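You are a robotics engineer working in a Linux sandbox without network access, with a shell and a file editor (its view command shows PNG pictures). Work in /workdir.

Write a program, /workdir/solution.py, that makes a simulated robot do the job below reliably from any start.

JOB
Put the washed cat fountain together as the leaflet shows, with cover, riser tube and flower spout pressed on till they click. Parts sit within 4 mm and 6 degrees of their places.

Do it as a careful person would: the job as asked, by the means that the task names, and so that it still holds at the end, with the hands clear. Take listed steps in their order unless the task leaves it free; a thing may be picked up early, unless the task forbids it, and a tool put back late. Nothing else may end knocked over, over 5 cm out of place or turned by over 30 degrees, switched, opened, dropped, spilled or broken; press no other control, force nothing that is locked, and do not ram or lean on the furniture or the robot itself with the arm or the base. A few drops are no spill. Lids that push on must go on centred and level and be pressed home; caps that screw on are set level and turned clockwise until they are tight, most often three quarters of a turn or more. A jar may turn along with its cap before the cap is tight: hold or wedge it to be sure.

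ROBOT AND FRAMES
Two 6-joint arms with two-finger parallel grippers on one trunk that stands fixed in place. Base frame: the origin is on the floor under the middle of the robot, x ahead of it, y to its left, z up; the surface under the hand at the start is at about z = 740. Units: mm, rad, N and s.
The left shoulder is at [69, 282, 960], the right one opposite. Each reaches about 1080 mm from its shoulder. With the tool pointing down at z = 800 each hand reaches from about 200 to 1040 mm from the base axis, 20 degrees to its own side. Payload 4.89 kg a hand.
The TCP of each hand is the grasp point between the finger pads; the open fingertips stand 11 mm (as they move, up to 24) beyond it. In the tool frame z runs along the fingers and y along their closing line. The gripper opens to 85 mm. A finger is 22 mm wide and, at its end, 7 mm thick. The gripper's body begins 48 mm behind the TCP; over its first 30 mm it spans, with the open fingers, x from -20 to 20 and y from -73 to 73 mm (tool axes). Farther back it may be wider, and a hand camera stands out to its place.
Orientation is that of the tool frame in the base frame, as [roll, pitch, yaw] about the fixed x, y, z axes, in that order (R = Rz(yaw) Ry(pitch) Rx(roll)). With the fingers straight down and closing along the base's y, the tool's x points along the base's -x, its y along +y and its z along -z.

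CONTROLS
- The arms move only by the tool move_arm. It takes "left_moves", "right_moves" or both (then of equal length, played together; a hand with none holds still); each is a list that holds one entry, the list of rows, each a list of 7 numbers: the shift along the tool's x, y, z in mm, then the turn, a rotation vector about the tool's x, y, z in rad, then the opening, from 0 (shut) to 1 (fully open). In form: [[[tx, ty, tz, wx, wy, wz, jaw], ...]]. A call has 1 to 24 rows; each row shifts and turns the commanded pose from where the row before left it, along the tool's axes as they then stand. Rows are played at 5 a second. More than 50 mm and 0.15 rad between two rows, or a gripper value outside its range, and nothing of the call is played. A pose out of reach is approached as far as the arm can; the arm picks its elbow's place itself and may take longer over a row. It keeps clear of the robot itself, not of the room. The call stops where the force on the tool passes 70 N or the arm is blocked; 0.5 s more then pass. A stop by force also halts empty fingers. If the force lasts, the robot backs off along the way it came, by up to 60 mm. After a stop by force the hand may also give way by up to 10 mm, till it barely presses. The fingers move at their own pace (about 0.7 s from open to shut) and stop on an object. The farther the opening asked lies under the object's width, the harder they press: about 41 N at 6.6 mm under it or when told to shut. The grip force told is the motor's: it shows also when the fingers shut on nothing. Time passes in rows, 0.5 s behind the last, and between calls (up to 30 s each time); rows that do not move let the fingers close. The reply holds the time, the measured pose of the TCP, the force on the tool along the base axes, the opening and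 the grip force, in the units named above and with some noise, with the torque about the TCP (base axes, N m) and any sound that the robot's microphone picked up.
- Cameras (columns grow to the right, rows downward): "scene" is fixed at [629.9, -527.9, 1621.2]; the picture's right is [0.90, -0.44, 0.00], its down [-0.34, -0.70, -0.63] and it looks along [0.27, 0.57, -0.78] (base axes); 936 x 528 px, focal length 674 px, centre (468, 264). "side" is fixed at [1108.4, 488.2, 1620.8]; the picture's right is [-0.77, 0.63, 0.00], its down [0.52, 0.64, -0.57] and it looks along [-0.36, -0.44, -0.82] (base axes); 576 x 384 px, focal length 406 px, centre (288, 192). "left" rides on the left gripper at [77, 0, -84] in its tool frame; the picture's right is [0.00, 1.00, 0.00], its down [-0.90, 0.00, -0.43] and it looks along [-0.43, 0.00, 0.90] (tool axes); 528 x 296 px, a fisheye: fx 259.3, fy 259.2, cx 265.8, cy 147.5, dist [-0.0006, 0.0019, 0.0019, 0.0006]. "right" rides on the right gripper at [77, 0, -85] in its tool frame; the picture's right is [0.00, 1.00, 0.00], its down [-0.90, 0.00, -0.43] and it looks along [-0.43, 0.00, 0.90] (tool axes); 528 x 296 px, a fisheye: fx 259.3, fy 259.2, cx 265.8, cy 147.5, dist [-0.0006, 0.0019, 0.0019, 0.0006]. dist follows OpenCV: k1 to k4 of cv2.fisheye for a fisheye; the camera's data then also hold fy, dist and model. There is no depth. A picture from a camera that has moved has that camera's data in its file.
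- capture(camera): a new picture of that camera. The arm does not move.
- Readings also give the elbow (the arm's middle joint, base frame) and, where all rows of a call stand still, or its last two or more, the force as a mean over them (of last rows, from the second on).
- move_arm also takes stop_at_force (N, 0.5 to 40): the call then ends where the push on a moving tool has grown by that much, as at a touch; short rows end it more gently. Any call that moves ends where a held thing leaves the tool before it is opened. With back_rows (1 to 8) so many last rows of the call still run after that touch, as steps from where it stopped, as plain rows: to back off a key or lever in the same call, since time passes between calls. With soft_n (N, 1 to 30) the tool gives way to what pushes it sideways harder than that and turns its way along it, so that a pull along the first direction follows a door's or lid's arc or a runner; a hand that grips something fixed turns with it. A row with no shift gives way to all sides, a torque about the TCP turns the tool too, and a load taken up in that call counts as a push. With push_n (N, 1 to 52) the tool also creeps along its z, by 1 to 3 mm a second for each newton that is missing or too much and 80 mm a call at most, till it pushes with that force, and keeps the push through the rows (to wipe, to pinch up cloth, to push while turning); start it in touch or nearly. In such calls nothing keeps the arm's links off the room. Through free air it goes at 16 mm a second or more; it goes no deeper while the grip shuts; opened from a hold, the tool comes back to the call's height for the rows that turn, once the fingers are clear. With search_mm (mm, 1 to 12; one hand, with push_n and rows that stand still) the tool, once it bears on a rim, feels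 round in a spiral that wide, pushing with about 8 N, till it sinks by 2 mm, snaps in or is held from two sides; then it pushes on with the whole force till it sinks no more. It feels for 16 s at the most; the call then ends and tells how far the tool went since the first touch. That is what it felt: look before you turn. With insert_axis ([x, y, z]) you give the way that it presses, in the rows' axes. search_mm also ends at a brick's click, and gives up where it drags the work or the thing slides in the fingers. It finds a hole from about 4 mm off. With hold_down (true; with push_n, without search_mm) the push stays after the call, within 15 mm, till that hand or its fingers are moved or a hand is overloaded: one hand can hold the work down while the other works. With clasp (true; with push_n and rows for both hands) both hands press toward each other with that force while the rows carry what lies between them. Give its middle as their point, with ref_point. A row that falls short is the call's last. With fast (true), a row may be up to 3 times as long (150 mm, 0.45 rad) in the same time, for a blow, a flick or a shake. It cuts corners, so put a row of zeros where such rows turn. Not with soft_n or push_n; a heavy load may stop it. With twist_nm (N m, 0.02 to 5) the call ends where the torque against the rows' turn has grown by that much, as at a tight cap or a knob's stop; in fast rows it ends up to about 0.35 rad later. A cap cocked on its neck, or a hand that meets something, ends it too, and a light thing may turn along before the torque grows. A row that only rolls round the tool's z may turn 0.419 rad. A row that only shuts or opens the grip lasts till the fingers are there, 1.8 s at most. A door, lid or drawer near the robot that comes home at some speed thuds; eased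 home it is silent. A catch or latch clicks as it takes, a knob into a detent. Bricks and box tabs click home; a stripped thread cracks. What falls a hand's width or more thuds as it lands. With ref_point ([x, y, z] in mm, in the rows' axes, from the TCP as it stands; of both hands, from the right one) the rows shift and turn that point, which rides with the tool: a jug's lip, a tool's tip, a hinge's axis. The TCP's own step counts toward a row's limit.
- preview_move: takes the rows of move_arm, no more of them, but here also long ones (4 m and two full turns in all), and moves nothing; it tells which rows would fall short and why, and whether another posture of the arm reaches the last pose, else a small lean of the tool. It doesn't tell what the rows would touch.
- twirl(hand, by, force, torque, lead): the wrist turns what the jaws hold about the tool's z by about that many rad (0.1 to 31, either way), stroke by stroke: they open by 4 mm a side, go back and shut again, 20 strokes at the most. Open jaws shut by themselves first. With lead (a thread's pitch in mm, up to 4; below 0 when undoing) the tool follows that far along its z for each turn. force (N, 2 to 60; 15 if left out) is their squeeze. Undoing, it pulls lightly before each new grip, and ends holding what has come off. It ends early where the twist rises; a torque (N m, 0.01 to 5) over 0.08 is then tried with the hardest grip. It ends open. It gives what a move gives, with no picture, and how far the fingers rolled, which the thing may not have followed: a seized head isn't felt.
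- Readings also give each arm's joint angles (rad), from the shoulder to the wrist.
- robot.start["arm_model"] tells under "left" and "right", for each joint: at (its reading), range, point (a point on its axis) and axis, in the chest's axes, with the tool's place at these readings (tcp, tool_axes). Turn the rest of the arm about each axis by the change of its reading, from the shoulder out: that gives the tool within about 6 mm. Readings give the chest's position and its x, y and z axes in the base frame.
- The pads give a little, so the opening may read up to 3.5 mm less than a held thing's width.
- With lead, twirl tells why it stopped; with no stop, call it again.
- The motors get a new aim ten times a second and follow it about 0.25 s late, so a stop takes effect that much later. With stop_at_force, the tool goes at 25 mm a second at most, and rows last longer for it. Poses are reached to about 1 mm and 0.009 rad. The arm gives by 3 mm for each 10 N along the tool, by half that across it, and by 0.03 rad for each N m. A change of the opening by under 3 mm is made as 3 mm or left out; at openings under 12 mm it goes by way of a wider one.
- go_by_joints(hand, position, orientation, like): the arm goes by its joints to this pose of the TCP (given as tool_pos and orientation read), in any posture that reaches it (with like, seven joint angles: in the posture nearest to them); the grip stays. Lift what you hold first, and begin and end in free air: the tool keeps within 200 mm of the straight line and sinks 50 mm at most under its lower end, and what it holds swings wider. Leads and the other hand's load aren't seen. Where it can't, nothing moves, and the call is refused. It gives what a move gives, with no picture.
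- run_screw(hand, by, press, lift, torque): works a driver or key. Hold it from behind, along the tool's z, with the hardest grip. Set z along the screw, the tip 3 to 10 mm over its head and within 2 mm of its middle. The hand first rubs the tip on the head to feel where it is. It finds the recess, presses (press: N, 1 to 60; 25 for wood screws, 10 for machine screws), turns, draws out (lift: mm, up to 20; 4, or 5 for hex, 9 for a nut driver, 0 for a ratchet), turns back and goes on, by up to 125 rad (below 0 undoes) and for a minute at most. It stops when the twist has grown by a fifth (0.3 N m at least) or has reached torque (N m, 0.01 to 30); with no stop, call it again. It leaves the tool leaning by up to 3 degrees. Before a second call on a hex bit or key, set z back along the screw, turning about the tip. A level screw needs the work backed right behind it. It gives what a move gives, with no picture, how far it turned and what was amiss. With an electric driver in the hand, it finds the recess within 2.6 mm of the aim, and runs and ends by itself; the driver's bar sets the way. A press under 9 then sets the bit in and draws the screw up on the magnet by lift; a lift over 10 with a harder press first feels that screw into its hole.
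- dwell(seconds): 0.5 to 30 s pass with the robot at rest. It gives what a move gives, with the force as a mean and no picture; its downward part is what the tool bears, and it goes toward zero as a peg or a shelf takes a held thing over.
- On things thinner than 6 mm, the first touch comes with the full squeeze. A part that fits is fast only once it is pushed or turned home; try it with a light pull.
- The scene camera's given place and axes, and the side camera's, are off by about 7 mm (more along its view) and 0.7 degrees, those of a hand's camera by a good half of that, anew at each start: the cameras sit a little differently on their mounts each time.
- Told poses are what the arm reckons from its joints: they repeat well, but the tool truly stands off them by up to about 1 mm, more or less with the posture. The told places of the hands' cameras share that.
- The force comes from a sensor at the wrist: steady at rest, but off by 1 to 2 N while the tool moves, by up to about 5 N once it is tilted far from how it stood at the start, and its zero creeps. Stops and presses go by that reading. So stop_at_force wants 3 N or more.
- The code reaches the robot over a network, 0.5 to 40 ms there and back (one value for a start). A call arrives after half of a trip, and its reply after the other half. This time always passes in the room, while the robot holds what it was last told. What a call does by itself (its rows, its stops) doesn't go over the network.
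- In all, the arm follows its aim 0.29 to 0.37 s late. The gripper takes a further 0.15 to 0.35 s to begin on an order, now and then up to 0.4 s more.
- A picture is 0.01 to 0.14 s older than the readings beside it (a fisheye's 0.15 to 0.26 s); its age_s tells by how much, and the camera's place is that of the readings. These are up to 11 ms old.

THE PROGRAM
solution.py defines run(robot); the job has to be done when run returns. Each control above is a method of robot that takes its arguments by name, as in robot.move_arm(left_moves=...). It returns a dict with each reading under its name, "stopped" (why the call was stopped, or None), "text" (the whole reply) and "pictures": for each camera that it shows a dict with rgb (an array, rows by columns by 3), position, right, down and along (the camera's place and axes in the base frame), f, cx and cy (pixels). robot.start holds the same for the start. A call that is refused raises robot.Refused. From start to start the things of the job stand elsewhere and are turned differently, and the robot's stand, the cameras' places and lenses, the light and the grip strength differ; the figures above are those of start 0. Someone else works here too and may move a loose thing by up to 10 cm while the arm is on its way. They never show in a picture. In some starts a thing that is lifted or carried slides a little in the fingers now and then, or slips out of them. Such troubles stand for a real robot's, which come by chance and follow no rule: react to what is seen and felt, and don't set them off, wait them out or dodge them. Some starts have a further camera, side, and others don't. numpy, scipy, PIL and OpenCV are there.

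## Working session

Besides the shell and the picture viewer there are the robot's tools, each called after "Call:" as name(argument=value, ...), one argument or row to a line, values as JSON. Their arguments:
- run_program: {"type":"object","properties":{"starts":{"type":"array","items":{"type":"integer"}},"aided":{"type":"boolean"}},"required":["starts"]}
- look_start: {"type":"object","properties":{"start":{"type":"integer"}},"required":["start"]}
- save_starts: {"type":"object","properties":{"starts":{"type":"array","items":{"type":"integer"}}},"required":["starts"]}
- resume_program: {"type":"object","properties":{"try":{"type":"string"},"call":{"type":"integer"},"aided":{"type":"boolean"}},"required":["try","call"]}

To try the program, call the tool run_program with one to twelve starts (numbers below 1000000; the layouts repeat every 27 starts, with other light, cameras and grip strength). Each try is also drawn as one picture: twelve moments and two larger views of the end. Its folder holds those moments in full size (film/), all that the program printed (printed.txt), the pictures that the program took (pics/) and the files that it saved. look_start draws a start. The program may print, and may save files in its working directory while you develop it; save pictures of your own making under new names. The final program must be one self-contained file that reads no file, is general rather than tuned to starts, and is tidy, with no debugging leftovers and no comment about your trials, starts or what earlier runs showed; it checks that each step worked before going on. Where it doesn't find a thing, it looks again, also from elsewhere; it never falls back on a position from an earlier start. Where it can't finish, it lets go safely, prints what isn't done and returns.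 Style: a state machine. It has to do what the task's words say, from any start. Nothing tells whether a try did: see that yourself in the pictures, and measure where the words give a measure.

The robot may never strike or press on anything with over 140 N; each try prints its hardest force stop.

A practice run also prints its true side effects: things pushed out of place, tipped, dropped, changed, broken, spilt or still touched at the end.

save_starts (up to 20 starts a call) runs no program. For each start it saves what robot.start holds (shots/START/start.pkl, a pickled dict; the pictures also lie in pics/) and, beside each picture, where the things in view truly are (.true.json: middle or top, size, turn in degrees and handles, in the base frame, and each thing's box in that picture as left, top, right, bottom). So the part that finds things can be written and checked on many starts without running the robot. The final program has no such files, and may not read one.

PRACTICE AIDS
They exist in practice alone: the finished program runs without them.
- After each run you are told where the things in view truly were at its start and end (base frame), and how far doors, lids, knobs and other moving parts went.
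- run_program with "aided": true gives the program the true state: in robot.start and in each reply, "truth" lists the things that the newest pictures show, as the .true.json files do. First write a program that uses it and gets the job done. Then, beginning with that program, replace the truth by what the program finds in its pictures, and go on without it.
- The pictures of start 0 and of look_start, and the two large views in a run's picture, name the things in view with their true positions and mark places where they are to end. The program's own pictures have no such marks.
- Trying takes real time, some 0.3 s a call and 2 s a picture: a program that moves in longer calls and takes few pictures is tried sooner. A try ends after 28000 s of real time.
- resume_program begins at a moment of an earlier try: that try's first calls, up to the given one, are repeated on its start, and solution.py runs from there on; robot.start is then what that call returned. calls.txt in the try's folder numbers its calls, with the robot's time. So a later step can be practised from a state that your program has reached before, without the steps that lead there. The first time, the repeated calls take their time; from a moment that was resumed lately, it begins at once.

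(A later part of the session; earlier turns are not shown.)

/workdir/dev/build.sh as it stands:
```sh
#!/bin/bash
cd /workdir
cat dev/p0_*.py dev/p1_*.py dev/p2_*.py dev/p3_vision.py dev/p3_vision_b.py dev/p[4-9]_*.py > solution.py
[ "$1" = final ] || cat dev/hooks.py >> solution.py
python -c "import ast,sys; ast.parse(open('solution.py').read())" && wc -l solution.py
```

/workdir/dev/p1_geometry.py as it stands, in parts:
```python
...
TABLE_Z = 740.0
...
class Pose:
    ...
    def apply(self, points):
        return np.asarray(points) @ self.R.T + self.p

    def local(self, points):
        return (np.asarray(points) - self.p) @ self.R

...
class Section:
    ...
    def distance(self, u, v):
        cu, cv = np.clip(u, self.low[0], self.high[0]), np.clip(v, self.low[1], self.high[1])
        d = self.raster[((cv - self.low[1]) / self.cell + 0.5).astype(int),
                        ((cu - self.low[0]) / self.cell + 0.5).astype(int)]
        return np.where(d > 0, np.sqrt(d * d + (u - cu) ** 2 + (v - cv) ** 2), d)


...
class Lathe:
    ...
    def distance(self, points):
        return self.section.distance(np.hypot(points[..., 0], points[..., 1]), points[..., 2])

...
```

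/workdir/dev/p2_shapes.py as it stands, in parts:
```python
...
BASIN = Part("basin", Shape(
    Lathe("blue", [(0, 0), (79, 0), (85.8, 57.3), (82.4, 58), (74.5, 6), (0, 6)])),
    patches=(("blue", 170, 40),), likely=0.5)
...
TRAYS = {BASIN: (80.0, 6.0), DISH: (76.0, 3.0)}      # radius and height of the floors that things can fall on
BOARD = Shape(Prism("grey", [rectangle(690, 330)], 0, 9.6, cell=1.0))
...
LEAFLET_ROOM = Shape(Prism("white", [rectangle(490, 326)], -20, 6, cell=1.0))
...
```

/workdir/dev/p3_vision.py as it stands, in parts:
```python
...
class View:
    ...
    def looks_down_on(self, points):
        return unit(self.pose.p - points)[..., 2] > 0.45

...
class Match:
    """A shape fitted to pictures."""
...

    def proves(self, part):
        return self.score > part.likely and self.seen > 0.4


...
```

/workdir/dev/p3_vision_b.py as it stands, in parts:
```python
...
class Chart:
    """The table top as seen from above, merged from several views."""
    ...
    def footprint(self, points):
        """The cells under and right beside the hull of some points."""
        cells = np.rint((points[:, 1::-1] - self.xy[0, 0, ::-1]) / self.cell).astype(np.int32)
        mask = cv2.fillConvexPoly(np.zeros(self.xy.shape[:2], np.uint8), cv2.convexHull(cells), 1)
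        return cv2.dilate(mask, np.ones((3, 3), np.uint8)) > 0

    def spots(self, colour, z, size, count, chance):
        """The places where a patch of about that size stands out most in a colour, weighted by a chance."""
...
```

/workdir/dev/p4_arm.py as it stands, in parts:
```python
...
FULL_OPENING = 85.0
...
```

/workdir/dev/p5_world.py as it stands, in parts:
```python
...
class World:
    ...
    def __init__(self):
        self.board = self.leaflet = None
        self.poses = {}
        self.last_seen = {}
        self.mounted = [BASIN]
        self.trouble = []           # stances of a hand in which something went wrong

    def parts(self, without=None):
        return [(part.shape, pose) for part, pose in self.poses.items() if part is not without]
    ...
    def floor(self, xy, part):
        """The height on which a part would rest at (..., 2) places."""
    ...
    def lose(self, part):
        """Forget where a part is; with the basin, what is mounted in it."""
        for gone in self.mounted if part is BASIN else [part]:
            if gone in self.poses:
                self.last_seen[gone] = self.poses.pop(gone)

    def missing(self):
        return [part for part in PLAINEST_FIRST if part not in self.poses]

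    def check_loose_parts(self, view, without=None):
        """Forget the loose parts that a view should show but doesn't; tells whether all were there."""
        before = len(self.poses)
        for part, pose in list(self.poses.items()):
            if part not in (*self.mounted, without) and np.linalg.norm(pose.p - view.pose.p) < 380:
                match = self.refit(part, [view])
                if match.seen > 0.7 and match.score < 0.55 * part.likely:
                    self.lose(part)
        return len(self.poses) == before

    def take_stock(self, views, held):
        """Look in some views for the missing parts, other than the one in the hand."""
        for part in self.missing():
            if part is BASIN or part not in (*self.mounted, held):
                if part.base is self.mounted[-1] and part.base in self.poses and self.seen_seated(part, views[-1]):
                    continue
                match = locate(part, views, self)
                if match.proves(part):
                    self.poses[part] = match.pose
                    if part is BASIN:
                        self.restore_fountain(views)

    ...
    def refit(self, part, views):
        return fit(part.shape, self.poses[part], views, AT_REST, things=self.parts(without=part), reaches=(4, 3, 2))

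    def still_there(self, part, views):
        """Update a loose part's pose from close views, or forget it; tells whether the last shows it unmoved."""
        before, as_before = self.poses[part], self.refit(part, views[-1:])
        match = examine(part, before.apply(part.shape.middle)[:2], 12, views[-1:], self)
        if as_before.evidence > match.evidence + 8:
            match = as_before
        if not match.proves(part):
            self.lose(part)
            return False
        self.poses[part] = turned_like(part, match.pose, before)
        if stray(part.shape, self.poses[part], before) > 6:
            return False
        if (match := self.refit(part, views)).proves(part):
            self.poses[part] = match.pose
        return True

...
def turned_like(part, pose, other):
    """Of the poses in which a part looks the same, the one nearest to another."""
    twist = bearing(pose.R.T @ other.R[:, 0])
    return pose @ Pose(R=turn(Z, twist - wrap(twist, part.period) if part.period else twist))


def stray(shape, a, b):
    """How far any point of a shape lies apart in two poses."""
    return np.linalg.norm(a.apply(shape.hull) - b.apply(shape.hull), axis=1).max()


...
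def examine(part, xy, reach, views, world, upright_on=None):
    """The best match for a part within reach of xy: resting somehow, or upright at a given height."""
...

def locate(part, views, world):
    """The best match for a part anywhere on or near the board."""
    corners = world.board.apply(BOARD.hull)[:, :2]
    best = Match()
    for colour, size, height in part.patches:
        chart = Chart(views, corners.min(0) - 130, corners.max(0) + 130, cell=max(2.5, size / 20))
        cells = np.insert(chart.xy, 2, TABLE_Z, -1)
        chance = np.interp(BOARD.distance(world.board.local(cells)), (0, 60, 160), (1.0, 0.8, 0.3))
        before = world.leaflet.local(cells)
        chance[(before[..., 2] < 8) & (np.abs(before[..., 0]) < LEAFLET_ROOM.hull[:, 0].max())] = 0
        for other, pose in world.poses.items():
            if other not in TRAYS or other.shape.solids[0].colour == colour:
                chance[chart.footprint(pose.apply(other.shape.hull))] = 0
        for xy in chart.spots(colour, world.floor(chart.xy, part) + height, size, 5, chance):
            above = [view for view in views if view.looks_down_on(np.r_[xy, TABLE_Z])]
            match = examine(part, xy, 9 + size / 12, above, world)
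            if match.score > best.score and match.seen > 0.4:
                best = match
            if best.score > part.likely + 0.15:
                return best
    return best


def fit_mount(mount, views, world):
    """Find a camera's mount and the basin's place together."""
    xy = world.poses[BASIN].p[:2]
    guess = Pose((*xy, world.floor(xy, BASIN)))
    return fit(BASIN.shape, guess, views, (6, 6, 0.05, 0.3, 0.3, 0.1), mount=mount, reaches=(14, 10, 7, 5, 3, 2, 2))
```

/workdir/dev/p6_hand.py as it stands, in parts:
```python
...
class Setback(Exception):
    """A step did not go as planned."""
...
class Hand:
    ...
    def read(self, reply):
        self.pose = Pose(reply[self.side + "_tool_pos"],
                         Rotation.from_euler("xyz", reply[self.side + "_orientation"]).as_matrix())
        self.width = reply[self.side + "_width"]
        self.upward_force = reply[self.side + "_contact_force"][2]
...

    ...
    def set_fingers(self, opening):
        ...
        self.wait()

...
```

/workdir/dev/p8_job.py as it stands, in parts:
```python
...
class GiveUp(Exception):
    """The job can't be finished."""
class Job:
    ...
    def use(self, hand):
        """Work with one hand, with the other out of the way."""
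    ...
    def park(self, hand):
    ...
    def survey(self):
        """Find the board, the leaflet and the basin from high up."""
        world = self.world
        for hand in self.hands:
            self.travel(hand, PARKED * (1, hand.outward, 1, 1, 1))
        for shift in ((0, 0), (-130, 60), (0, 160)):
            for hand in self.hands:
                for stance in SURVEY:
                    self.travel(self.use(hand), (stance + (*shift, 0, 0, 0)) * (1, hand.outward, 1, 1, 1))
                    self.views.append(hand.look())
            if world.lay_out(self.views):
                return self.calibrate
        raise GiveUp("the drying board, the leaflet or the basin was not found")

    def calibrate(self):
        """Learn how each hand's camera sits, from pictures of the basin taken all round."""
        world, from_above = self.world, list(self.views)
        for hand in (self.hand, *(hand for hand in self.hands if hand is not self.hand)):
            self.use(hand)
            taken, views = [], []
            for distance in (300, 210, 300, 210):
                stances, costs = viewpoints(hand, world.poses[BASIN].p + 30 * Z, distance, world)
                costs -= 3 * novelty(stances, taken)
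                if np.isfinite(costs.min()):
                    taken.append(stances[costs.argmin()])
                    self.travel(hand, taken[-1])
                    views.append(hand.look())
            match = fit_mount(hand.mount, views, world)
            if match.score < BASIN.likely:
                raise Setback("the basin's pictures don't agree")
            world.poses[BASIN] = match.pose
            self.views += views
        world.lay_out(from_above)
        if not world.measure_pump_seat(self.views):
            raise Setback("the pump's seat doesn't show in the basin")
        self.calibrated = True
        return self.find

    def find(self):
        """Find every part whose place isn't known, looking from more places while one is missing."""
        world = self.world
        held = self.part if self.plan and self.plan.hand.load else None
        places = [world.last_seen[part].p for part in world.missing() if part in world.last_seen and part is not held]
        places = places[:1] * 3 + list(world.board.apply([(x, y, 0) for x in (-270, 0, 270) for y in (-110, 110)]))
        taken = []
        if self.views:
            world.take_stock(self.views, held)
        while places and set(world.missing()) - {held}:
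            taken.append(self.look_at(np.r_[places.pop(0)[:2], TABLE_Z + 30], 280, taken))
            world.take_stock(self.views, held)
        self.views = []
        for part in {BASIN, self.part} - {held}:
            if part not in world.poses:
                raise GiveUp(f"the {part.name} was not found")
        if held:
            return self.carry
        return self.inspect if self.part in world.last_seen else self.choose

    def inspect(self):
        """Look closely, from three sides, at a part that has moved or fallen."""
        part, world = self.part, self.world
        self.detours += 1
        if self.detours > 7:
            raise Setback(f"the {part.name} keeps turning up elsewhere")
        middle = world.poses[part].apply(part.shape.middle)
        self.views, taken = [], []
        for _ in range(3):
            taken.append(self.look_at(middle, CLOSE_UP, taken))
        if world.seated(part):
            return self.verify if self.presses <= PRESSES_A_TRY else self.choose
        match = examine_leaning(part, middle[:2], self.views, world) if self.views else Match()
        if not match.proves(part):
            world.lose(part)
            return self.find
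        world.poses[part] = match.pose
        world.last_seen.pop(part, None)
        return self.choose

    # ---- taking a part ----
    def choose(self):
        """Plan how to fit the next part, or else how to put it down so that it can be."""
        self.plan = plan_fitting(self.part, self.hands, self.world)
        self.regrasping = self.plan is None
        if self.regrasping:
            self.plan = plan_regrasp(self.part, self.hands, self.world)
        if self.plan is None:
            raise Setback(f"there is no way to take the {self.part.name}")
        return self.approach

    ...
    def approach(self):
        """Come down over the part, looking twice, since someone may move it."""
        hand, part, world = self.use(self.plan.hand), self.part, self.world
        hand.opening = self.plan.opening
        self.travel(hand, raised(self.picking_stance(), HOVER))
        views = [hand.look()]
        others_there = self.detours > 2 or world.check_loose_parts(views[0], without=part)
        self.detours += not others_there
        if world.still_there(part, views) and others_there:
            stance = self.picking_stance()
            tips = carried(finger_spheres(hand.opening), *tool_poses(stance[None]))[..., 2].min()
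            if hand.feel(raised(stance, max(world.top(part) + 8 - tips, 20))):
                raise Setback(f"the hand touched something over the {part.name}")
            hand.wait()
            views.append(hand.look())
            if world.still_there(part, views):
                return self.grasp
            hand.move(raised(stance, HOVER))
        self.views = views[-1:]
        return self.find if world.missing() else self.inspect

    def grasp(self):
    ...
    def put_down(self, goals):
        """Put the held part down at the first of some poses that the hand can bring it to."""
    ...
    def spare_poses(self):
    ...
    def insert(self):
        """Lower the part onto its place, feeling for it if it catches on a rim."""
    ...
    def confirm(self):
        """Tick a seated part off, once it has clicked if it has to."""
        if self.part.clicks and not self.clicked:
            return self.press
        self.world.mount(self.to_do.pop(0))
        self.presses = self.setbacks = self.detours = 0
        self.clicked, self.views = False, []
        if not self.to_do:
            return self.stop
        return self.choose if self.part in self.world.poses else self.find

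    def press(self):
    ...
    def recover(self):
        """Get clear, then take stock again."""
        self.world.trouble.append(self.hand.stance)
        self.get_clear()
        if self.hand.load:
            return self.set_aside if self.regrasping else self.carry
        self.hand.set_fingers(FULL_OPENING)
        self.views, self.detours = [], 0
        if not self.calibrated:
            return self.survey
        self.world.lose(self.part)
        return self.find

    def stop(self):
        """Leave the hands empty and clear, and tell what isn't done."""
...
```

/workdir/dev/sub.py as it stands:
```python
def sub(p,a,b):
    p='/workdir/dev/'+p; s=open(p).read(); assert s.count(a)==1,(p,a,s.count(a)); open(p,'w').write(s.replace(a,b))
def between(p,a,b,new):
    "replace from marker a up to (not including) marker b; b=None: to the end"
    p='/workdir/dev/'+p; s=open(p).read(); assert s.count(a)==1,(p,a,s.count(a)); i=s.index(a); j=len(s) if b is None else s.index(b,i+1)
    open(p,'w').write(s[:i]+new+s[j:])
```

```bash
cd /workdir && ls runs | tail -30; cut -c1-200 runs/019_start18/log.txt | tail -40; echo; cut -c1-200 runs/020_start2/log.txt | head -120
```

```text
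016_start26
016_start4
016_start6
016_start7
017_start0
017_start1
017_start10
017_start11
017_start12
017_start2
017_start3
017_start5
017_start6
017_start7
017_start8
017_start9
018_start13
018_start14
018_start15
018_start16
018_start17
018_start18
018_start19
018_start20
018_start21
018_start23
018_start24
018_start4
019_start18
020_start2
    examine [17, 18, 19] pump 0.35 seen 1.00 at [651.4 182.2 757.6] tilt 89.8 yaw 91 ERR [  8.7 -23.5  -1.4] tilt 21 dyaw -25
    examine [17, 18, 19] pump 0.34 seen 0.87 at [718.9  66.6 767.3] tilt 89.8 yaw -87 ERR [  47.7 -140.1    8.3] tilt 21 dyaw -23
    examine [17, 18, 19] pump 0.26 seen 0.91 at [656.2 199.3 757.8] tilt 90.0 yaw -153 ERR [-6.7  4.9 -1.2] tilt 21 dyaw -89
    examine [17, 18, 19] pump 0.29 seen 1.00 at [659.8 200.8 757.9] tilt 90.1 yaw -160 ERR [-1.5  7.1 -1.1] tilt 21 dyaw 84
      move t=347.5 16 {} p [735.3  -7.6 948.4] F [ 0.1 -0.1  1.6] w 85.3 []
    examine [20] pump 0.23 seen 1.00 at [771.1  12.2 755.6] tilt 0.0 yaw 36 ERR [ 114.1 -193.8   11.1] tilt 21 dyaw -80
    examine [18, 19, 20] pump 0.46 seen 0.97 at [653.2 205.3 739.7] tilt 0.3 yaw 119 ERR [-3.8 -0.8 -4.8] tilt 21 dyaw 3
    examine [17, 18, 20] pump 0.22 seen 0.44 at [ 772.2 -230.9  767.5] tilt 90.0 yaw 12 ERR [ 117.8 -450.     8.5] tilt 21 dyaw 76
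    examine [18, 19, 20] pump 0.19 seen 0.49 at [721.2  -1.4 773.5] tilt 89.9 yaw -91 ERR [  49.8 -207.3   14.5] tilt 21 dyaw -27
    examine [17, 18, 20] pump 0.31 seen 0.84 at [726.7 -53.1 767.5] tilt 89.9 yaw -79 ERR [  56.5 -261.6    8.5] tilt 21 dyaw -15
    examine [17, 18, 20] pump 0.38 seen 0.62 at [ 815.7 -259.8  771.5] tilt 90.0 yaw -158 ERR [ 150.1 -475.6   12.5] tilt 21 dyaw 86
      move t=362.6 13 {} p [940.2  84.1 935.4] F [-1.2  0.5  1.4] w 85.3 []
    examine [21] pump 0.25 seen 1.00 at [767.2   8.2 755.6] tilt 0.0 yaw 17 ERR [ 110.2 -197.8   11.1] tilt 21 dyaw 81
    examine [19, 20, 21] pump 0.46 seen 0.97 at [653.2 205.3 739.7] tilt 0.3 yaw 119 ERR [-3.8 -0.8 -4.8] tilt 21 dyaw 3
    examine [19, 20, 21] pump 0.19 seen 0.49 at [721.2  -1.4 773.5] tilt 89.9 yaw -91 ERR [  49.8 -207.3   14.5] tilt 21 dyaw -27
    examine [18, 20, 21] pump 0.31 seen 0.84 at [726.7 -53.1 767.5] tilt 89.9 yaw -79 ERR [  56.5 -261.6    8.5] tilt 21 dyaw -15
    examine [19, 20, 21] pump 0.24 seen 1.00 at [798.8 -29.3 784.7] tilt 180.0 yaw -76 ERR [ 141.8 -235.3   11.2] tilt 21 dyaw -12
    examine [18, 20, 21] pump 0.26 seen 0.61 at [723.8 -87.6 767.5] tilt 90.0 yaw 176 ERR [  67.8 -279.5    8.5] tilt 21 dyaw 60
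      move t=383.2 24 {} p [ 715.1 -226.9  934.9] F [-1.6 -0.1  1.5] w 85.3 []
      move t=384.3 2 {} p [ 715.2 -226.6  934.6] F [-1.2  0.   1.3] w 85.3 []
    examine [22] pump 0.25 seen 0.97 at [763.7   3.  755.5] tilt 0.1 yaw 152 ERR [ 106.7 -203.    11. ] tilt 21 dyaw 36
    examine [20, 21, 22] pump 0.46 seen 0.97 at [653.2 205.3 739.7] tilt 0.3 yaw 119 ERR [-3.8 -0.8 -4.8] tilt 21 dyaw 3
    examine [20, 21, 22] pump 0.19 seen 0.49 at [721.2  -1.4 773.5] tilt 89.9 yaw -91 ERR [  49.8 -207.3   14.5] tilt 21 dyaw -27
    examine [20, 21, 22] pump 0.24 seen 0.63 at [717.2 -82.9 771.6] tilt 90.1 yaw -113 ERR [  64.3 -276.2   12.6] tilt 21 dyaw -49
    examine [20, 21, 22] pump 0.35 seen 0.81 at [725.  -44.7 771.5] tilt 90.2 yaw 7 ERR [  54.  -252.4   12.5] tilt 21 dyaw 71
    examine [20, 21, 22] pump 0.17 seen 0.86 at [ 760.7 -105.2  771.5] tilt 90.1 yaw -96 ERR [ 103.7 -296.7   12.5] tilt 21 dyaw -32
      move t=405.1 20 {} p [ 501.6  449.8 1069.4] F [-0.6 -0.3  1.1] w 85.3 []
      move t=408.5 14 {} p [ 934.8 -280.4  934.6] F [ 0.1 -0.9 -0.3] w 57.2 []
    examine [23] pump 0.27 seen 0.82 at [771.2  10.2 755.7] tilt 0.0 yaw 111 ERR [ 114.2 -195.8   11.1] tilt 21 dyaw -5
    examine [20, 21, 22] pump 0.46 seen 0.97 at [653.2 205.3 739.7] tilt 0.3 yaw 119 ERR [-3.8 -0.8 -4.8] tilt 21 dyaw 3
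    examine [21, 22, 23] pump 0.21 seen 0.64 at [714.9   2.6 773.5] tilt 89.9 yaw -129 ERR [  47.9 -195.2   14.5] tilt 21 dyaw -65
    examine [21, 22, 23] pump 0.24 seen 0.63 at [717.2 -82.9 771.6] tilt 90.1 yaw -113 ERR [  64.3 -276.2   12.6] tilt 21 dyaw -49
    examine [21, 22, 23] pump 0.29 seen 0.68 at [711.2  98.9 767.4] tilt 90.0 yaw 5 ERR [  55.3 -121.1    8.4] tilt 21 dyaw 69
    examine [21, 22, 23] pump 0.13 seen 0.71 at [816.5  58.6 784.6] tilt 180.0 yaw -26 ERR [ 159.5 -147.5   11.1] tilt 21 dyaw 38
!! the pump was not found
STOP [pump] t=408 real 492 right [ 934.8 -280.4  934.6   29.6   14.8]
      move t=425.9 3 {} p [ 935.  -280.5  940.1] F [-0.1 -0.1 -0.8] w 57.2 []
      move t=429.3 14 {} p [ 499.8 -450.9 1068.5] F [-0.5  0.   0. ] w 57.2 []
!! Not fitted: pump, impeller, cover, riser tube, dish, filter ring, flower spout
END t=429 real 508 pics 24

SURVEY [pump] t=118 real 99 left [ 500.   450.1 1067.2    0.     0.2]
      move t=119.2 4 {} p [ 500.   450.1 1070.3] F [ 0.2  0.7 -0.5] w 85.1 []
      move t=124.0 20 {} p [ 501.1 -449.8 1070.8] F [0.3 0.2 0.3] w 85.1 []
      move t=126.1 7 {} p [ 619.8  399.7 1069.4] F [ 0.   0.6 -0.6] w 85.1 []
      move t=128.8 10 {} p [ 719.6  130.  1069.1] F [ 0.   0.9 -0.9] w 85.1 []
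      move t=131.4 9 {} p [ 860.5  291.1 1059.8] F [-0.2 -0.2 -0.3] w 85.1 []
      move t=134.7 13 {} p [ 499.9  448.6 1070. ] F [-0.1  0.1 -0.1] w 85.1 []
      move t=136.8 7 {} p [ 620.3 -399.7 1070. ] F [-0.4 -0.1 -0.3] w 85.1 []
      move t=139.5 10 {} p [ 719.4 -129.5 1069.9] F [ 0.  -0.1  0.1] w 85.1 []
      move t=142.1 9 {} p [ 859.4 -291.4 1059.7] F [ 0.1 -0.1 -0.2] w 85.1 []
    examine [3, 4, 5] basin 0.52 seen 1.00 at [740.3 -87.2 749.5] tilt 0.2 yaw 0 ERR [-1.7 -2.4 -0.5] tilt 0
    examine [3, 4, 5] basin 0.04 seen 1.00 at [740.4 -21.9 749.6] tilt 0.0 yaw 0 ERR [-1.6 63.1 -0.4] tilt 0
    examine [3, 4, 5] basin 0.03 seen 0.95 at [ 741.1 -181.3  749.6] tilt 0.1 yaw -0 ERR [ -0.9 -96.3  -0.4] tilt 0
    examine [3, 4, 5] basin 0.04 seen 0.96 at [681.8 -91.  740. ] tilt 0.0 yaw 0 ERR [-60.2  -6.  -10. ] tilt 0
    examine [3, 4, 5] basin 0.01 seen 0.92 at [852.2 -24.1 749.6] tilt 0.0 yaw -0 ERR [110.2  60.9  -0.4] tilt 0
CALIBRATE [pump] t=142 real 125 right [ 859.4 -291.4 1059.7   -0.1    9.8]
      move t=146.6 9 {} p [709.2 -86.9 975.3] F [-0.1 -0.4  1.5] w 85.1 []
      move t=150.2 14 {} p [740.9 -88.2 891.4] F [0.1 0.3 0.2] w 85.1 []
      move t=155.8 24 {} p [ 757.4 -105.6  960.8] F [0.1 0.  0.1] w 85.1 []
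      move t=157.9 7 {} p [ 761.9 -109.5  975.6] F [ 0.   0.2 -0.3] w 85.1 []
      move t=160.6 10 {} p [740.6 -85.4 891.4] F [-0.3 -0.4 -0.1] w 85.1 []
    mount [ 0.  -3.4 -3.4] [-2.3  0.6  1.6] basin 0.93 seen 1.00 at [742.1 -86.  749.6] tilt 0.3 yaw 0 ERR [-0.1 -0.9 -0.4] tilt 0
      move t=164.4 14 {} p [ 497.7 -449.5 1069.9] F [ 0.1  0.4 -0.1] w 85.1 []
      move t=168.3 16 {} p [708.9 -86.2 975.6] F [-0.1  1.   0.1] w 85.1 []
      move t=171.8 14 {} p [742.4 -87.1 891.9] F [-0.3  0.7 -0.2] w 85.1 []
      move t=177.4 24 {} p [737.3 -66.8 973.4] F [-0.6  1.2  0.3] w 85.1 []
      move t=178.7 3 {} p [737.  -65.8 977.1] F [-0.5  0.5 -0.4] w 85.1 []
      move t=184.2 24 {} p [739.9 -80.2 916.4] F [0.2 0.7 0.2] w 85.1 []
      move t=187.3 12 {} p [741.1 -86.2 891.1] F [ 0.9  0.2 -0.2] w 85.1 []
    mount [ 0.2  4.9 -0.9] [ 0.4  5.1 -1.1] basin 0.98 seen 0.99 at [742.2 -85.7 749.6] tilt 0.6 yaw 0 ERR [-0.2 -0.3 -0.4] tilt 0
FIND [pump] t=187 real 167 left [ 741.1  -86.2  891.1 -165.    -0. ]
    examine [11, 12, 13] dish 0.97 seen 0.81 at [ 884.  -300.2  750.5] tilt 1.0 yaw -0 ERR [ 0.2 -2.1  0.4] tilt 0
    examine [11, 12, 13] flower spout 0.78 seen 1.00 at [1013.4  268.4  749.5] tilt 0.0 yaw 25 ERR [ 0.4 -0.6 -0.5] tilt 0 dyaw -0
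    examine [11, 12, 13] cover 0.87 seen 1.00 at [985.1  89.9 749.5] tilt 0.0 yaw 0 ERR [ 1.1 -2.1  0.1] tilt 0
    examine [11, 12, 13] impeller 0.71 seen 1.00 at [762.9 269.2 749.7] tilt 0.0 yaw 11 ERR [ 0.9 -0.8 -0.9] tilt 0 dyaw -2
    examine [13] pump 0.22 seen 1.00 at [747.5 -88.3 755.6] tilt 0.1 yaw 71 ERR [ -80.5 -162.3    6.1] tilt 180 dyaw -35
    examine [11, 12, 13] pump 0.51 seen 0.75 at [831.6  63.8 778.5] tilt 180.0 yaw -74 ERR [  3.6 -10.2  -0. ] tilt 180 dyaw -0
    examine [11, 12, 13] pump 0.36 seen 0.69 at [682.4 -73.2 777.5] tilt 90.2 yaw 3 ERR [-159.9 -146.5   13.5] tilt 180 dyaw 77
    examine [11, 12, 13] pump 0.85 seen 0.76 at [829.   73.2 778.3] tilt 179.9 yaw -75 ERR [ 1.1 -0.8 -0.2] tilt 180 dyaw -1
    examine [11, 12, 13] filter ring 0.32 seen 0.85 at [674.1 -80.  784.2] tilt 89.9 yaw 178 ERR [-225.    40.6   26.2] tilt 0
    examine [11, 12, 13] filter ring 0.74 seen 1.00 at [ 892.2 -121.6  749.5] tilt 0.3 yaw 0 ERR [ 1.2 -1.6 -0.2] tilt 0
    examine [11, 12, 13] riser tube 0.97 seen 1.00 at [845.4 194.5 749.5] tilt 0.0 yaw -0 ERR [ 0.4 -0.6 -0.1] tilt 0
CHOOSE [pump] t=187 real 182 left [ 741.1  -86.2  891.1 -165.    -0. ]
    plan left grasp [ 10.   35.8   0.  127.5   7.5   0. ] pick [826.   84.4 777.2 105.  -52.5] cost 3.3 REGRASP
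APPROACH [pump] t=187 real 189 left [ 741.1  -86.2  891.1 -165.    -0. ]
      move t=216.4 24 {} p [735.6  52.6 869.7] F [ 1.7  2.  -0.2] w 49.3 []
      move t=220.5 17 {} p [825.8  84.3 856.7] F [-1.2  0.6  0.2] w 49.3 []
    examine [14] pump 0.49 seen 1.00 at [829.1  73.3 778.7] tilt 180.0 yaw -75 ERR [ 1.1 -0.7  0.2] tilt 180 dyaw -1
    LOSE pump
FIND [pump] t=220 real 215 left [825.8  84.3 856.7 105.  -52.7]
    examine [14] pump 0.23 seen 1.00 at [747.2 -78.8 755.6] tilt 0.1 yaw 81 ERR [ -80.7 -152.8    6.1] tilt 180 dyaw -25
    examine [14] pump 0.28 seen 0.33 at [772.1  23.1 778.6] tilt 180.0 yaw -17 ERR [-55.9 -50.9   0.1] tilt 180 dyaw 57
    examine [14] pump 0.23 seen 0.54 at [726.6  29.2 778.6] tilt 180.0 yaw -93 ERR [-101.4  -44.8    0.1] tilt 180 dyaw -19
    examine [14] pump 0.58 seen 0.78 at [684.8 -60.1 777.6] tilt 90.3 yaw -52 ERR [-151.5 -124.1   13.5] tilt 180 dyaw 22
    examine [14] pump 0.07 seen 0.48 at [775.9  11.6 778.6] tilt 180.0 yaw -104 ERR [-52.1 -62.4   0.1] tilt 180 dyaw -30
    examine [14] pump 0.21 seen 0.68 at [726.9   8.3 767.5] tilt 90.0 yaw 11 ERR [-98.6 -78.9   3.5] tilt 180 dyaw 85
INSPECT [pump] t=220 real 224 left [825.8  84.3 856.7 105.  -52.7]
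      move t=234.2 9 {} p [674.3 -44.7 880.3] F [0.1 0.6 0. ] w 49.3 []
      move t=237.8 14 {} p [679.7 -47.5 879.7] F [ 0.8 -0.1 -0.1] w 49.3 []
      move t=241.4 14 {} p [677.2 -53.7 879.6] F [0.  0.3 0. ] w 49.3 []
    leaning [15, 16, 17] pump 0.14 seen 0.44 at [691.5 -87.  757.4] tilt 97.0 yaw -121 ERR [-147.5 -154.3   -8.1] tilt 180 dyaw -47
    LOSE pump
FIND [pump] t=241 real 266 left [677.2 -53.7 879.6 -74.8   0.1]
    examine [17] pump 0.27 seen 0.52 at [738.3 -88.  755.6] tilt 0.0 yaw 119 ERR [ -89.7 -162.     6.1] tilt 180 dyaw 13
    examine [15, 16, 17] pump 0.70 seen 1.00 at [830.7  72.5 778.3] tilt 179.9 yaw -75 ERR [ 2.7 -1.5 -0.1] tilt 180 dyaw -1
INSPECT [pump] t=241 real 269 left [677.2 -53.7 879.6 -74.8   0.1]
      move t=270.3 7 {} p [831.9  68.4 866.8] F [0.  0.3 0. ] w 49.3 []
      move t=273.9 14 {} p [835.8  73.4 867. ] F [ 0.5  0.3 -0.3] w 49.3 []
      move t=277.5 14 {} p [829.   77.  865.6] F [0.1 0.3 0.2] w 49.3 []
    leaning [18, 19, 20] pump 0.69 seen 1.00 at [828.5  73.3 778.5] tilt 179.7 yaw -75 ERR [ 0.4 -0.7 -0. ] tilt 180 dyaw -1
CHOOSE [pump] t=278 real 307 left [829.   77.  865.6 105.   -0.1]
    plan left grasp [ 10.   35.8   0.  127.5   7.5   0. ] pick [825.4  84.4 777.3 105.3 -52.5] cost 3.3 REGRASP
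APPROACH [pump] t=278 real 313 left [829.   77.  865.6 105.   -0.1]
      move t=296.3 9 {} p [825.6  84.3 857.4] F [-0.7  0.1 -0.1] w 49.3 []
    examine [21] pump 0.49 seen 1.00 at [828.5  73.8 778.6] tilt 179.9 yaw -75 ERR [ 0.6 -0.2  0.1] tilt 180 dyaw -1
    LOSE pump
FIND [pump] t=296 real 329 left [825.6  84.3 857.4 105.2 -52.6]
    examine [21] pump 0.25 seen 1.00 at [746.3 -80.6 755.6] tilt 0.2 yaw 81 ERR [ -81.7 -154.6    6.1] tilt 180 dyaw -25
    examine [21] pump 0.24 seen 0.34 at [772.4  23.4 778.6] tilt 180.0 yaw -17 ERR [-55.6 -50.6   0.1] tilt 180 dyaw 57
    examine [21] pump 0.25 seen 0.54 at [725.7  28.1 778.6] tilt 180.0 yaw -93 ERR [-102.3  -45.9    0.1] tilt 180 dyaw -19
    examine [21] pump 0.53 seen 0.80 at [683.  -60.5 777.6] tilt 90.3 yaw -48 ERR [-153.5 -124.7   13.5] tilt 180 dyaw 26
    examine [21] pump 0.16 seen 0.73 at [789.6   1.5 767.5] tilt 90.0 yaw -42 ERR [-47.  -82.2   3.5] tilt 180 dyaw 32
    examine [21] pump 0.22 seen 0.58 at [724.4  24.6 778.6] tilt 180.0 yaw -100 ERR [-103.6  -49.4    0.1] tilt 180 dyaw -26
INSPECT [pump] t=296 real 337 left [825.6  84.3 857.4 105.2 -52.6]
      move t=309.1 9 {} p [673.  -44.9 880.6] F [ 0.9 -0.2 -0.2] w 49.3 []
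      move t=312.7 14 {} p [678.9 -49.6 879.2] F [ 0.   0.7 -0.7] w 49.3 []
      move t=316.3 14 {} p [673.4 -54.3 879.9] F [0.6 0.4 0.2] w 49.3 []
    leaning [22, 23, 24] pump 0.20 seen 0.51 at [688.5 -82.4 757.7] tilt 92.9 yaw -122 ERR [-150.6 -149.6   -7. ] tilt 180 dyaw -48
    LOSE pump
FIND [pump] t=316 real 377 left [673.4 -54.3 879.9 -89.8   0.1]
    examine [24] pump 0.20 seen 0.71 at [736.4 -89.7 755.6] tilt 0.0 yaw 101 ERR [ -91.6 -163.7    6.1] tilt 180 dyaw -5
    examine [22, 23, 24] pump 0.63 seen 0.60 at [828.   77.6 771.5] tilt 90.1 yaw 118 ERR [ 4.  -9.2  7.5] tilt 180 dyaw 12
    examine [22, 23, 24] pump 0.92 seen 0.12 at [831.7  74.4 749.6] tilt 0.0 yaw 105 ERR [3.7 0.4 0.1] tilt 180 dyaw -1
    examine [22, 23, 24] pump 0.21 seen 0.84 at [655.8 -76.7 777.5] tilt 90.0 yaw 93 ERR [-161.1 -157.5   13.5] tilt 180 dyaw -13
    examine [22, 23, 24] pump 0.37 seen 0.99 at [735.5 262.3 767.5] tilt 90.1 yaw 60 ERR [-81.2 181.8   3.5] tilt 180 dyaw -46
    examine [22, 23, 24] pump 0.22 seen 0.80 at [805.   37.  767.5] tilt 90.0 yaw 56 ERR [-12.2 -44.3   3.5] tilt 180 dyaw -50
INSPECT [pump] t=316 real 389 left [673.4 -54.3 879.9 -89.8   0.1]
      move t=348.4 7 {} p [832.8  58.6 873.6] F [0.3 0.3 0.2] w 49.3 []
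      move t=352.0 14 {} p [837.6  64.4 873.8] F [ 0.4  0.3 -0.1] w 49.3 []
      move t=355.5 14 {} p [832.2  68.2 874.2] F [ 0.5  0.2 -0.3] w 49.3 []
    leaning [25, 26, 27] pump 0.66 seen 1.00 at [828.5  73.3 778.2] tilt 179.7 yaw -74 ERR [ 0.4 -0.6 -0.2] tilt 180 dyaw -0
CHOOSE [pump] t=356 real 431 left [832.2  68.2 874.2  90.1   0.1]
    plan left grasp [ 10.   35.8   0.  127.5   7.5   0. ] pick [825.4  84.5 777.1 105.5 -52.3] cost 3.3 REGRASP
APPROACH [pump] t=356 real 437 left [832.2  68.2 874.2  90.1   0.1]
      move t=375.3 9 {} p [825.5  84.  857.1] F [-1.2 -0.3  0.6] w 49.3 []
    examine [28] pump 0.60 seen 1.00 at [829.1  73.4 778.6] tilt 179.7 yaw -75 ERR [ 1.1 -0.7  0.1] tilt 180 dyaw -1
      move t=380.3 12 {'stop_at_force': 5.0} p [826.1  84.5 803.1] F [-1.4  0.   1.3] w 49.3 []
      move t=381.4 2 {} p [826.1  84.5 803.1] F [-1.4 -0.2  0.9] w 49.3 []
    examine [29] pump 0.60 seen 1.00 at [828.5  74.  779. ] tilt 179.7 yaw -75 ERR [ 0.6 -0.1  0.5] tilt 180 dyaw -1
GRASP [pump] t=381 real 462 left [826.1  84.5 803.1 105.  -52.7]
      move t=385.7 3 {} p [825.8  85.3 802.9] F [-1.2  0.2  0.8] w 49.3 []
      move t=387.6 6 {'stop_at_force': 5.0} p [825.9  85.7 778.2] F [-1.4  0.4  0.3] w 49.3 []
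      move t=389.7 2 {} p [825.9  85.7 778.3] F [-1.2  0.2  0.7] w 35.8 []
      move t=391.4 5 {} p [825.7  85.6 858.5] F [-1.1 -0.2 -0.9] w 35.8 []
    width 35.8
SET_ASIDE [pump] t=391 real 473 left [825.7  85.6 858.5 105.5 -53.2]
    in hand True shift [-2.9 -0.3  2.3] turn [-0.1  7.8  0.4] ERR [ 0.7 -0.8 -0.9] tilt 178 dyaw -1 NOMINAL [-0.1  0.9  1.9] 
      move t=397.2 24 {} p [786.9  97.2 851.1] F [ 0.7  0.5 -1.1] w 35.8 []
      move t=402.7 24 {} p [747.4 109.  843.3] F [ 1.1  2.2 -1. ] w 35.8 []
      move t=403.8 2 {} p [747.6 109.  843.2] F [ 1.4  2.1 -0.8] w 35.8 []
```

```bash
cd /workdir/dev && cat > /tmp/e.py <<'EOF'
exec(open('/workdir/dev/sub.py').read())
sub('p3_vision.py','''    def proves(self, part):
        return self.score > part.likely and self.seen > 0.4
''','''    def proves(self, part, strictness=1.0):
        return self.score > strictness * part.likely and self.seen > 0.4
''')
sub('p5_world.py','''        self.last_seen = {}
        self.mounted = [BASIN]
''','''        self.last_seen = {}
        self.mounted = [BASIN]
        self.unsure = set()         # parts that need a close look before they are taken
        self.decoys = []            # (part, point) where a close look showed that it isn't
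''')
sub('p5_world.py','''                self.last_seen[gone] = self.poses.pop(gone)

''','''                self.last_seen[gone] = self.poses.pop(gone)
        self.unsure.add(part)

    def rule_out(self, part):
        """Forget where a part is, and don't take it to be there again."""
        self.decoys.append((part, self.poses.pop(part).apply(part.shape.middle)))
        self.unsure.add(part)

    def ruled_out(self, part, pose):
        middle = pose.apply(part.shape.middle)
        return any(other is part and np.linalg.norm(middle - point) < 20 for other, point in self.decoys)

''')
sub('p5_world.py','''    def take_stock(self, views, held):''','''    def take_stock(self, views, held, strictness=1.0):''')
sub('p5_world.py','''                if match.proves(part):
                    self.poses[part] = match.pose
                    if part is BASIN:
''','''                if match.proves(part, strictness):
                    self.poses[part] = match.pose
                    if not match.proves(part):
                        self.unsure.add(part)
                    if part is BASIN:
''')
between('p5_world.py','''        if as_before.evidence > match.evidence + 8:''','''        if (match := self.refit(part, views)).proves(part):''','''        moved = bool(match.pose) and stray(part.shape, turned_like(part, match.pose, before), before) > 6
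        if as_before.evidence + 8 * moved > match.evidence:
            match, moved = as_before, False
        if not match.proves(part, 1.0 if moved else 0.7):
            self.lose(part)
            return False
        self.poses[part] = turned_like(part, match.pose, before)
        if moved:
            self.unsure.add(part)
            return False
''')
between('p5_world.py','''def locate(part, views, world):''','''def fit_mount(''','''def likely_places(part, views, world):
    """Where to look for a part: where it was, then where its colour stands out on or near the board."""
    if part in world.last_seen:
        yield world.last_seen[part].apply(part.shape.middle)[:2], 12
    corners = world.board.apply(BOARD.hull)[:, :2]
    for colour, size, height in part.patches:
        chart = Chart(views, corners.min(0) - 130, corners.max(0) + 130, cell=max(2.5, size / 20))
        cells = np.insert(chart.xy, 2, TABLE_Z, -1)
        chance = np.interp(BOARD.distance(world.board.local(cells)), (0, 60, 160), (1.0, 0.8, 0.3))
        before = world.leaflet.local(cells)
        chance[(before[..., 2] < 8) & (np.abs(before[..., 0]) < LEAFLET_ROOM.hull[:, 0].max())] = 0
        for other, pose in world.poses.items():
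            if other not in TRAYS or other.shape.solids[0].colour == colour:
                chance[chart.footprint(pose.apply(other.shape.hull))] = 0
        for xy in chart.spots(colour, world.floor(chart.xy, part) + height, size, 5, chance):
            yield xy, 9 + size / 12


def locate(part, views, world):
    """The best match for a part whose place isn't known."""
    best = Match()
    for xy, reach in likely_places(part, views, world):
        match = examine(part, xy, reach, [view for view in views if view.looks_down_on(np.r_[xy, TABLE_Z])], world)
        if match.score > best.score and match.seen > 0.4 and not world.ruled_out(part, match.pose):
            best = match
        if best.score > part.likely + 0.15:
            break
    return best


''')
sub('p8_job.py','''            world.take_stock(self.views, held)
        self.views = []
        for part in {BASIN, self.part} - {held}:
            if part not in world.poses:
                raise GiveUp(f"the {part.name} was not found")
        if held:
            return self.carry
        return self.inspect if self.part in world.last_seen else self.choose
''','''            world.take_stock(self.views, held, 1.0 if places else 0.7)
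        self.views = []
        for part in {BASIN, self.part} - {held}:
            if part not in world.poses:
                raise Setback(f"the {part.name} was not found")
        return self.carry if held else self.choose
''')
sub('p8_job.py','''        if not match.proves(part):
            world.lose(part)
            return self.find
        world.poses[part] = match.pose
        world.last_seen.pop(part, None)
        return self.choose
''','''        if not match.proves(part, 0.85):
            world.rule_out(part)
            return self.find
        world.poses[part] = match.pose
        world.unsure.discard(part)
        return self.choose
''')
sub('p8_job.py','''        """Plan how to fit the next part, or else how to put it down so that it can be."""
''','''        """Plan how to fit the next part, or else how to put it down so that it can be."""
        if self.part not in self.world.poses:
            return self.find
        if self.part in self.world.unsure:
            return self.inspect
''')
sub('p8_job.py','''        return self.find if world.missing() else self.inspect
''','''        return self.find
''')
sub('p8_job.py','''        if not self.to_do:
            return self.stop
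        return self.choose if self.part in self.world.poses else self.find
''','''        return self.choose if self.to_do else self.stop
''')
sub('p8_job.py','''        self.views, self.detours = [], 0
        if not self.calibrated:
            return self.survey
        self.world.lose(self.part)
''','''        self.views, self.detours = [], 0
        if not self.calibrated:
            return self.survey
        self.world.decoys.clear()
        self.world.lose(self.part)
''')
EOF
python /tmp/e.py && ./build.sh; grep -h -B1 'LOSE' ../runs/01[678]_*/log.txt | grep examine | cut -c1-100
```

```text
1834 solution.py
    examine [17] pump 0.45 seen 1.00 at [829.   73.5 749.9] tilt 0.3 yaw 104 ERR [ 0.9 -0.5  0.4] ti
    examine [20] pump 0.16 seen 1.00 at [736.7 -88.7 755.6] tilt 0.1 yaw 108 ERR [ -91.3 -162.7    6
    examine [21] pump 0.44 seen 1.00 at [829.1  73.7 749.9] tilt 0.2 yaw 105 ERR [ 1.  -0.3  0.4] ti
    examine [24] pump 0.10 seen 0.77 at [ 660.4 -104.9  740. ] tilt 0.0 yaw 120 ERR [-167.6 -178.9  
    examine [27] pump 0.46 seen 1.00 at [829.   73.7 749.9] tilt 0.2 yaw 105 ERR [ 1.  -0.3  0.4] ti
    examine [30] pump 0.09 seen 0.76 at [ 661.2 -106.9  740. ] tilt 0.0 yaw 47 ERR [-166.8 -180.9   
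    examine [34] pump 0.43 seen 1.00 at [828.9  73.3 749.9] tilt 0.1 yaw 105 ERR [ 0.8 -0.7  0.4] ti
    examine [37] pump 0.09 seen 0.87 at [ 655.6 -100.5  740. ] tilt 0.0 yaw 34 ERR [-172.4 -174.5   
    examine [40] pump 0.42 seen 1.00 at [829.2  73.5 749.8] tilt 0.2 yaw 104 ERR [ 1.2 -0.5  0.3] ti
    examine [43] pump 0.08 seen 0.78 at [668.8 -94.3 740. ] tilt 0.0 yaw 112 ERR [-159.2 -168.3   -9
    examine [45] pump 0.40 seen 1.00 at [828.6  72.8 749.9] tilt 0.1 yaw 105 ERR [ 0.6 -1.1  0.4] ti
    examine [47] pump 0.08 seen 0.76 at [669.2 -91.1 740. ] tilt 0.0 yaw 22 ERR [-158.8 -165.1   -9.
    examine [49] pump 0.40 seen 1.00 at [828.4  73.2 749.8] tilt 0.3 yaw 105 ERR [ 0.4 -0.7  0.3] ti
    examine [32] riser tube 0.05 seen 0.67 at [844.9 282.2 757.6] tilt 90.0 yaw 154 ERR [-68.6  28.9
    examine [34] riser tube 0.15 seen 0.77 at [783.3 113.8 749.3] tilt 0.7 yaw -0 ERR [-10.7 -94.9  
    examine [46] riser tube 0.26 seen 0.95 at [849.  -24.5 763.8] tilt 90.0 yaw 108 ERR [ 35.9  13.4
    examine [47] riser tube 0.12 seen 0.36 at [808.  -31.6 763.8] tilt 90.0 yaw 73 ERR [ 12.5   6.6 
    examine [38] dish 0.04 seen 0.83 at [ 765.6 -197.   749.5] tilt 0.3 yaw -0 ERR [-52.3 -23.   -0.
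    examine [34] riser tube 0.36 seen 1.00 at [688.5 153.9 757.6] tilt 90.0 yaw 121 ERR [ 0.3 -1.4 -
    examine [43] dish 0.08 seen 0.87 at [ 817.  -310.6  749.7] tilt 0.2 yaw 0 ERR [-75.    6.4   0. 
    examine [15] pump 0.20 seen 0.93 at [706.3  82.9 767.5] tilt 90.1 yaw 63 ERR [-94.   -8.9   3.5]
    examine [40] dish 0.03 seen 0.85 at [ 907.4 -238.6  749.6] tilt 0.1 yaw -0 ERR [-59.6 -47.6   0.
    examine [20] impeller 0.00 seen 0.63 at [796.9 215.3 756.5] tilt 86.0 yaw -124 ERR [84.6 28.6  0
    examine [19] pump 0.49 seen 1.00 at [659.1 206.3 768.7] tilt 179.9 yaw -64 ERR [ 2.1  0.3 -4.8] 
    examine [26] pump 0.49 seen 1.00 at [672.6 213.  757.4] tilt 89.9 yaw -64 ERR [ 3.9  1.4 -1.5] t
    examine [30] pump 0.50 seen 1.00 at [659.1 206.4 768.8] tilt 179.9 yaw -64 ERR [ 2.2  0.4 -4.7] 
    examine [34] pump 0.50 seen 1.00 at [659.4 206.6 768.8] tilt 179.9 yaw -65 ERR [ 2.4  0.6 -4.7] 
    examine [38] pump 0.48 seen 1.00 at [672.6 213.1 757.5] tilt 89.9 yaw -65 ERR [ 3.8  1.5 -1.5] t
    examine [44] pump 0.49 seen 1.00 at [659.1 206.2 768.8] tilt 179.9 yaw -64 ERR [ 2.1  0.2 -4.7] 
    examine [48] pump 0.49 seen 1.00 at [659.1 206.5 768.8] tilt 179.9 yaw -64 ERR [ 2.1  0.5 -4.7] 
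    examine [52] pump 0.45 seen 1.00 at [666.7 185.8 761.9] tilt 90.0 yaw -63 ERR [ 3.8 -8.6  2.9] t
    examine [54] pump 0.46 seen 1.00 at [659.6 206.7 768.8] tilt 179.9 yaw -64 ERR [ 2.6  0.7 -4.7] 
    examine [59] pump 0.49 seen 1.00 at [659.3 206.6 768.7] tilt 179.9 yaw -64 ERR [ 2.3  0.6 -4.8] 
    examine [64] pump 0.48 seen 1.00 at [659.4 206.5 768.8] tilt 179.9 yaw -63 ERR [ 2.4  0.5 -4.7] 
    examine [79] pump 0.50 seen 1.00 at [657.4 206.  769. ] tilt 179.6 yaw -56 ERR [ 0.5 -0.  -4.4] 
    examine [82] pump 0.50 seen 1.00 at [661.2 190.8 762. ] tilt 90.0 yaw -148 ERR [-1.4 -3.4  3. ] 
    examine [84] pump 0.47 seen 1.00 at [656.9 206.1 769.1] tilt 179.7 yaw -55 ERR [-0.   0.  -4.4] 
    examine [86] pump 0.34 seen 1.00 at [639.6 202.6 757.9] tilt 90.0 yaw 93 ERR [-3.2 -2.7 -1.1] ti
    examine [20] impeller 0.07 seen 0.84 at [830.6 143.4 756.5] tilt 86.0 yaw 158 ERR [ 62.9 -60.1  
```

```bash
cd /workdir/dev && cat > /tmp/e.py <<'EOF'
exec(open('/workdir/dev/sub.py').read())
sub('p8_job.py','''        middle = world.poses[part].apply(part.shape.middle)
        self.views, taken = [], []
''','''        middle = world.poses[part].apply(part.shape.middle)
        world.unsure.discard(part)
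        self.views, taken = [], []
''')
sub('p8_job.py','''        if not match.proves(part, 0.85):
            world.rule_out(part)
            return self.find
        world.poses[part] = match.pose
        world.unsure.discard(part)
        return self.choose
''','''        if match.proves(part, 0.85):
            world.poses[part] = match.pose
        else:
            world.rule_out(part)
        return self.choose
''')
sub('p8_job.py','''        return self.carry if held else self.choose
''','''        if not held:
            return self.choose
        return self.set_aside if self.regrasping else self.carry
''')
sub('p8_job.py','''        if self.hand.load:
            return self.set_aside if self.regrasping else self.carry
        self.hand.set_fingers(FULL_OPENING)
        self.views, self.detours = [], 0
        if not self.calibrated:
            return self.survey
        self.world.decoys.clear()
        self.world.lose(self.part)
        return self.find
''','''        self.views, self.detours = [], 0
        self.world.decoys.clear()
        if not self.hand.load:
            self.hand.set_fingers(FULL_OPENING)
            self.world.lose(self.part)
        return self.find if self.calibrated else self.survey
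''')
sub('p8_job.py','''            if self.hand.load:
                self.put_down(self.spare_poses())
            self.park(self.hand)
''','''            for hand in self.hands:
                if hand.load:
                    self.use(hand)
                    self.put_down(self.spare_poses())
            self.park(self.hand)
''')
EOF
python /tmp/e.py && ./build.sh
```

```text
1835 solution.py
```

Call:
resume_program(
  try="018_start18",
  call=45,
  aided=true,
)

```text
start 18: the program ran to its end; ended at 1134 s after 348 calls; force stops 0; side effects: none; picture: runs/021_start18/film.png
truly, at the start (base frame, mm): fountain basin middle [769.0, 9.0, 779.0], turned -155.0 degrees; fountain pump middle [681.0, 205.0, 764.0], turned -60.0 degrees; pump impeller middle [689.0, 264.0, 765.0], turned -122.0 degrees; drinking dish middle [891.0, -241.0, 767.0], turned -153.0 degrees; carbon filter ring middle [946.0, 168.0, 758.0], turned 42.0 degrees; impeller cover middle [951.0, 36.0, 762.0], turned -76.0 degrees; riser tube middle [770.0, 222.0, 758.0], turned 47.0 degrees; flower spout middle [868.0, 351.0, 763.0], turned -24.0 degrees; drying board middle [864.0, 17.0, 749.0], turned -86.0 degrees
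truly, at the end (base frame, mm): fountain basin middle [769.0, 9.0, 779.0], turned -155.0 degrees; fountain pump middle [770.0, 9.0, 770.0], turned -155.0 degrees; pump impeller middle [769.0, 9.0, 779.0], turned -121.0 degrees; drinking dish middle [766.0, -120.0, 802.0], turned -151.0 degrees; carbon filter ring middle [947.0, 168.0, 758.0], turned 42.0 degrees; impeller cover middle [770.0, 9.0, 795.0], turned -76.0 degrees; riser tube middle [770.0, 9.0, 827.0], turned -143.0 degrees; flower spout middle [869.0, 351.0, 763.0], turned -24.0 degrees; tea towel middle [357.0, 763.0, 882.0], its own corners [[183.0, 864.0, 880.0], [184.0, 860.0, 882.0], [191.0, 862.0, 883.0], [196.0, 862.0, 886.0]], 27% lying open
carry: the dish left the fingers
find: the dish was not found
find: the dish was not found
find: the dish was not found
find: the dish was not found
find: the dish was not found
verify: the dish doesn't sit in its place
find: the dish was not found
Not fitted: dish, filter ring, flower spout
```

Call:
resume_program(
  try="016_start2",
  call=48,
  aided=true,
)

```text
start 2: the program ran to its end; ended at 584 s after 225 calls; force stops 0; side effects: none; picture: runs/022_start2/film.png
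truly, at the start (base frame, mm): fountain basin middle [742.0, -85.0, 779.0], turned -92.0 degrees; fountain pump middle [758.0, 67.0, 764.0], turned -105.0 degrees; pump impeller middle [762.0, 270.0, 765.0], turned -77.0 degrees; drinking dish middle [884.0, -298.0, 767.0], turned 2.0 degrees; carbon filter ring middle [891.0, -120.0, 758.0], turned -139.0 degrees; impeller cover middle [984.0, 92.0, 762.0], turned -51.0 degrees; riser tube middle [845.0, 195.0, 779.0], turned -92.0 degrees; flower spout middle [1013.0, 269.0, 763.0], turned 25.0 degrees
truly, at the end (base frame, mm): fountain basin middle [741.0, -84.0, 779.0], turned -92.0 degrees; fountain pump middle [741.0, -85.0, 770.0], turned -93.0 degrees; pump impeller middle [741.0, -85.0, 779.0], turned -80.0 degrees; drinking dish middle [741.0, -85.0, 817.0], turned 1.0 degrees; carbon filter ring middle [741.0, -85.0, 811.0], turned -138.0 degrees; impeller cover middle [741.0, -85.0, 795.0], turned -51.0 degrees; riser tube middle [741.0, -85.0, 827.0], turned -92.0 degrees; flower spout middle [741.0, -85.0, 861.0], turned 25.0 degrees; tea towel middle [437.0, 744.0, 882.0], its own corners [[275.0, 864.0, 880.0], [276.0, 860.0, 882.0], [283.0, 860.0, 883.0], [287.0, 860.0, 886.0]], 27% lying open; ironing board middle [337.0, 746.0, 439.0], turned -2.0 degrees
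The fountain is put together.
```

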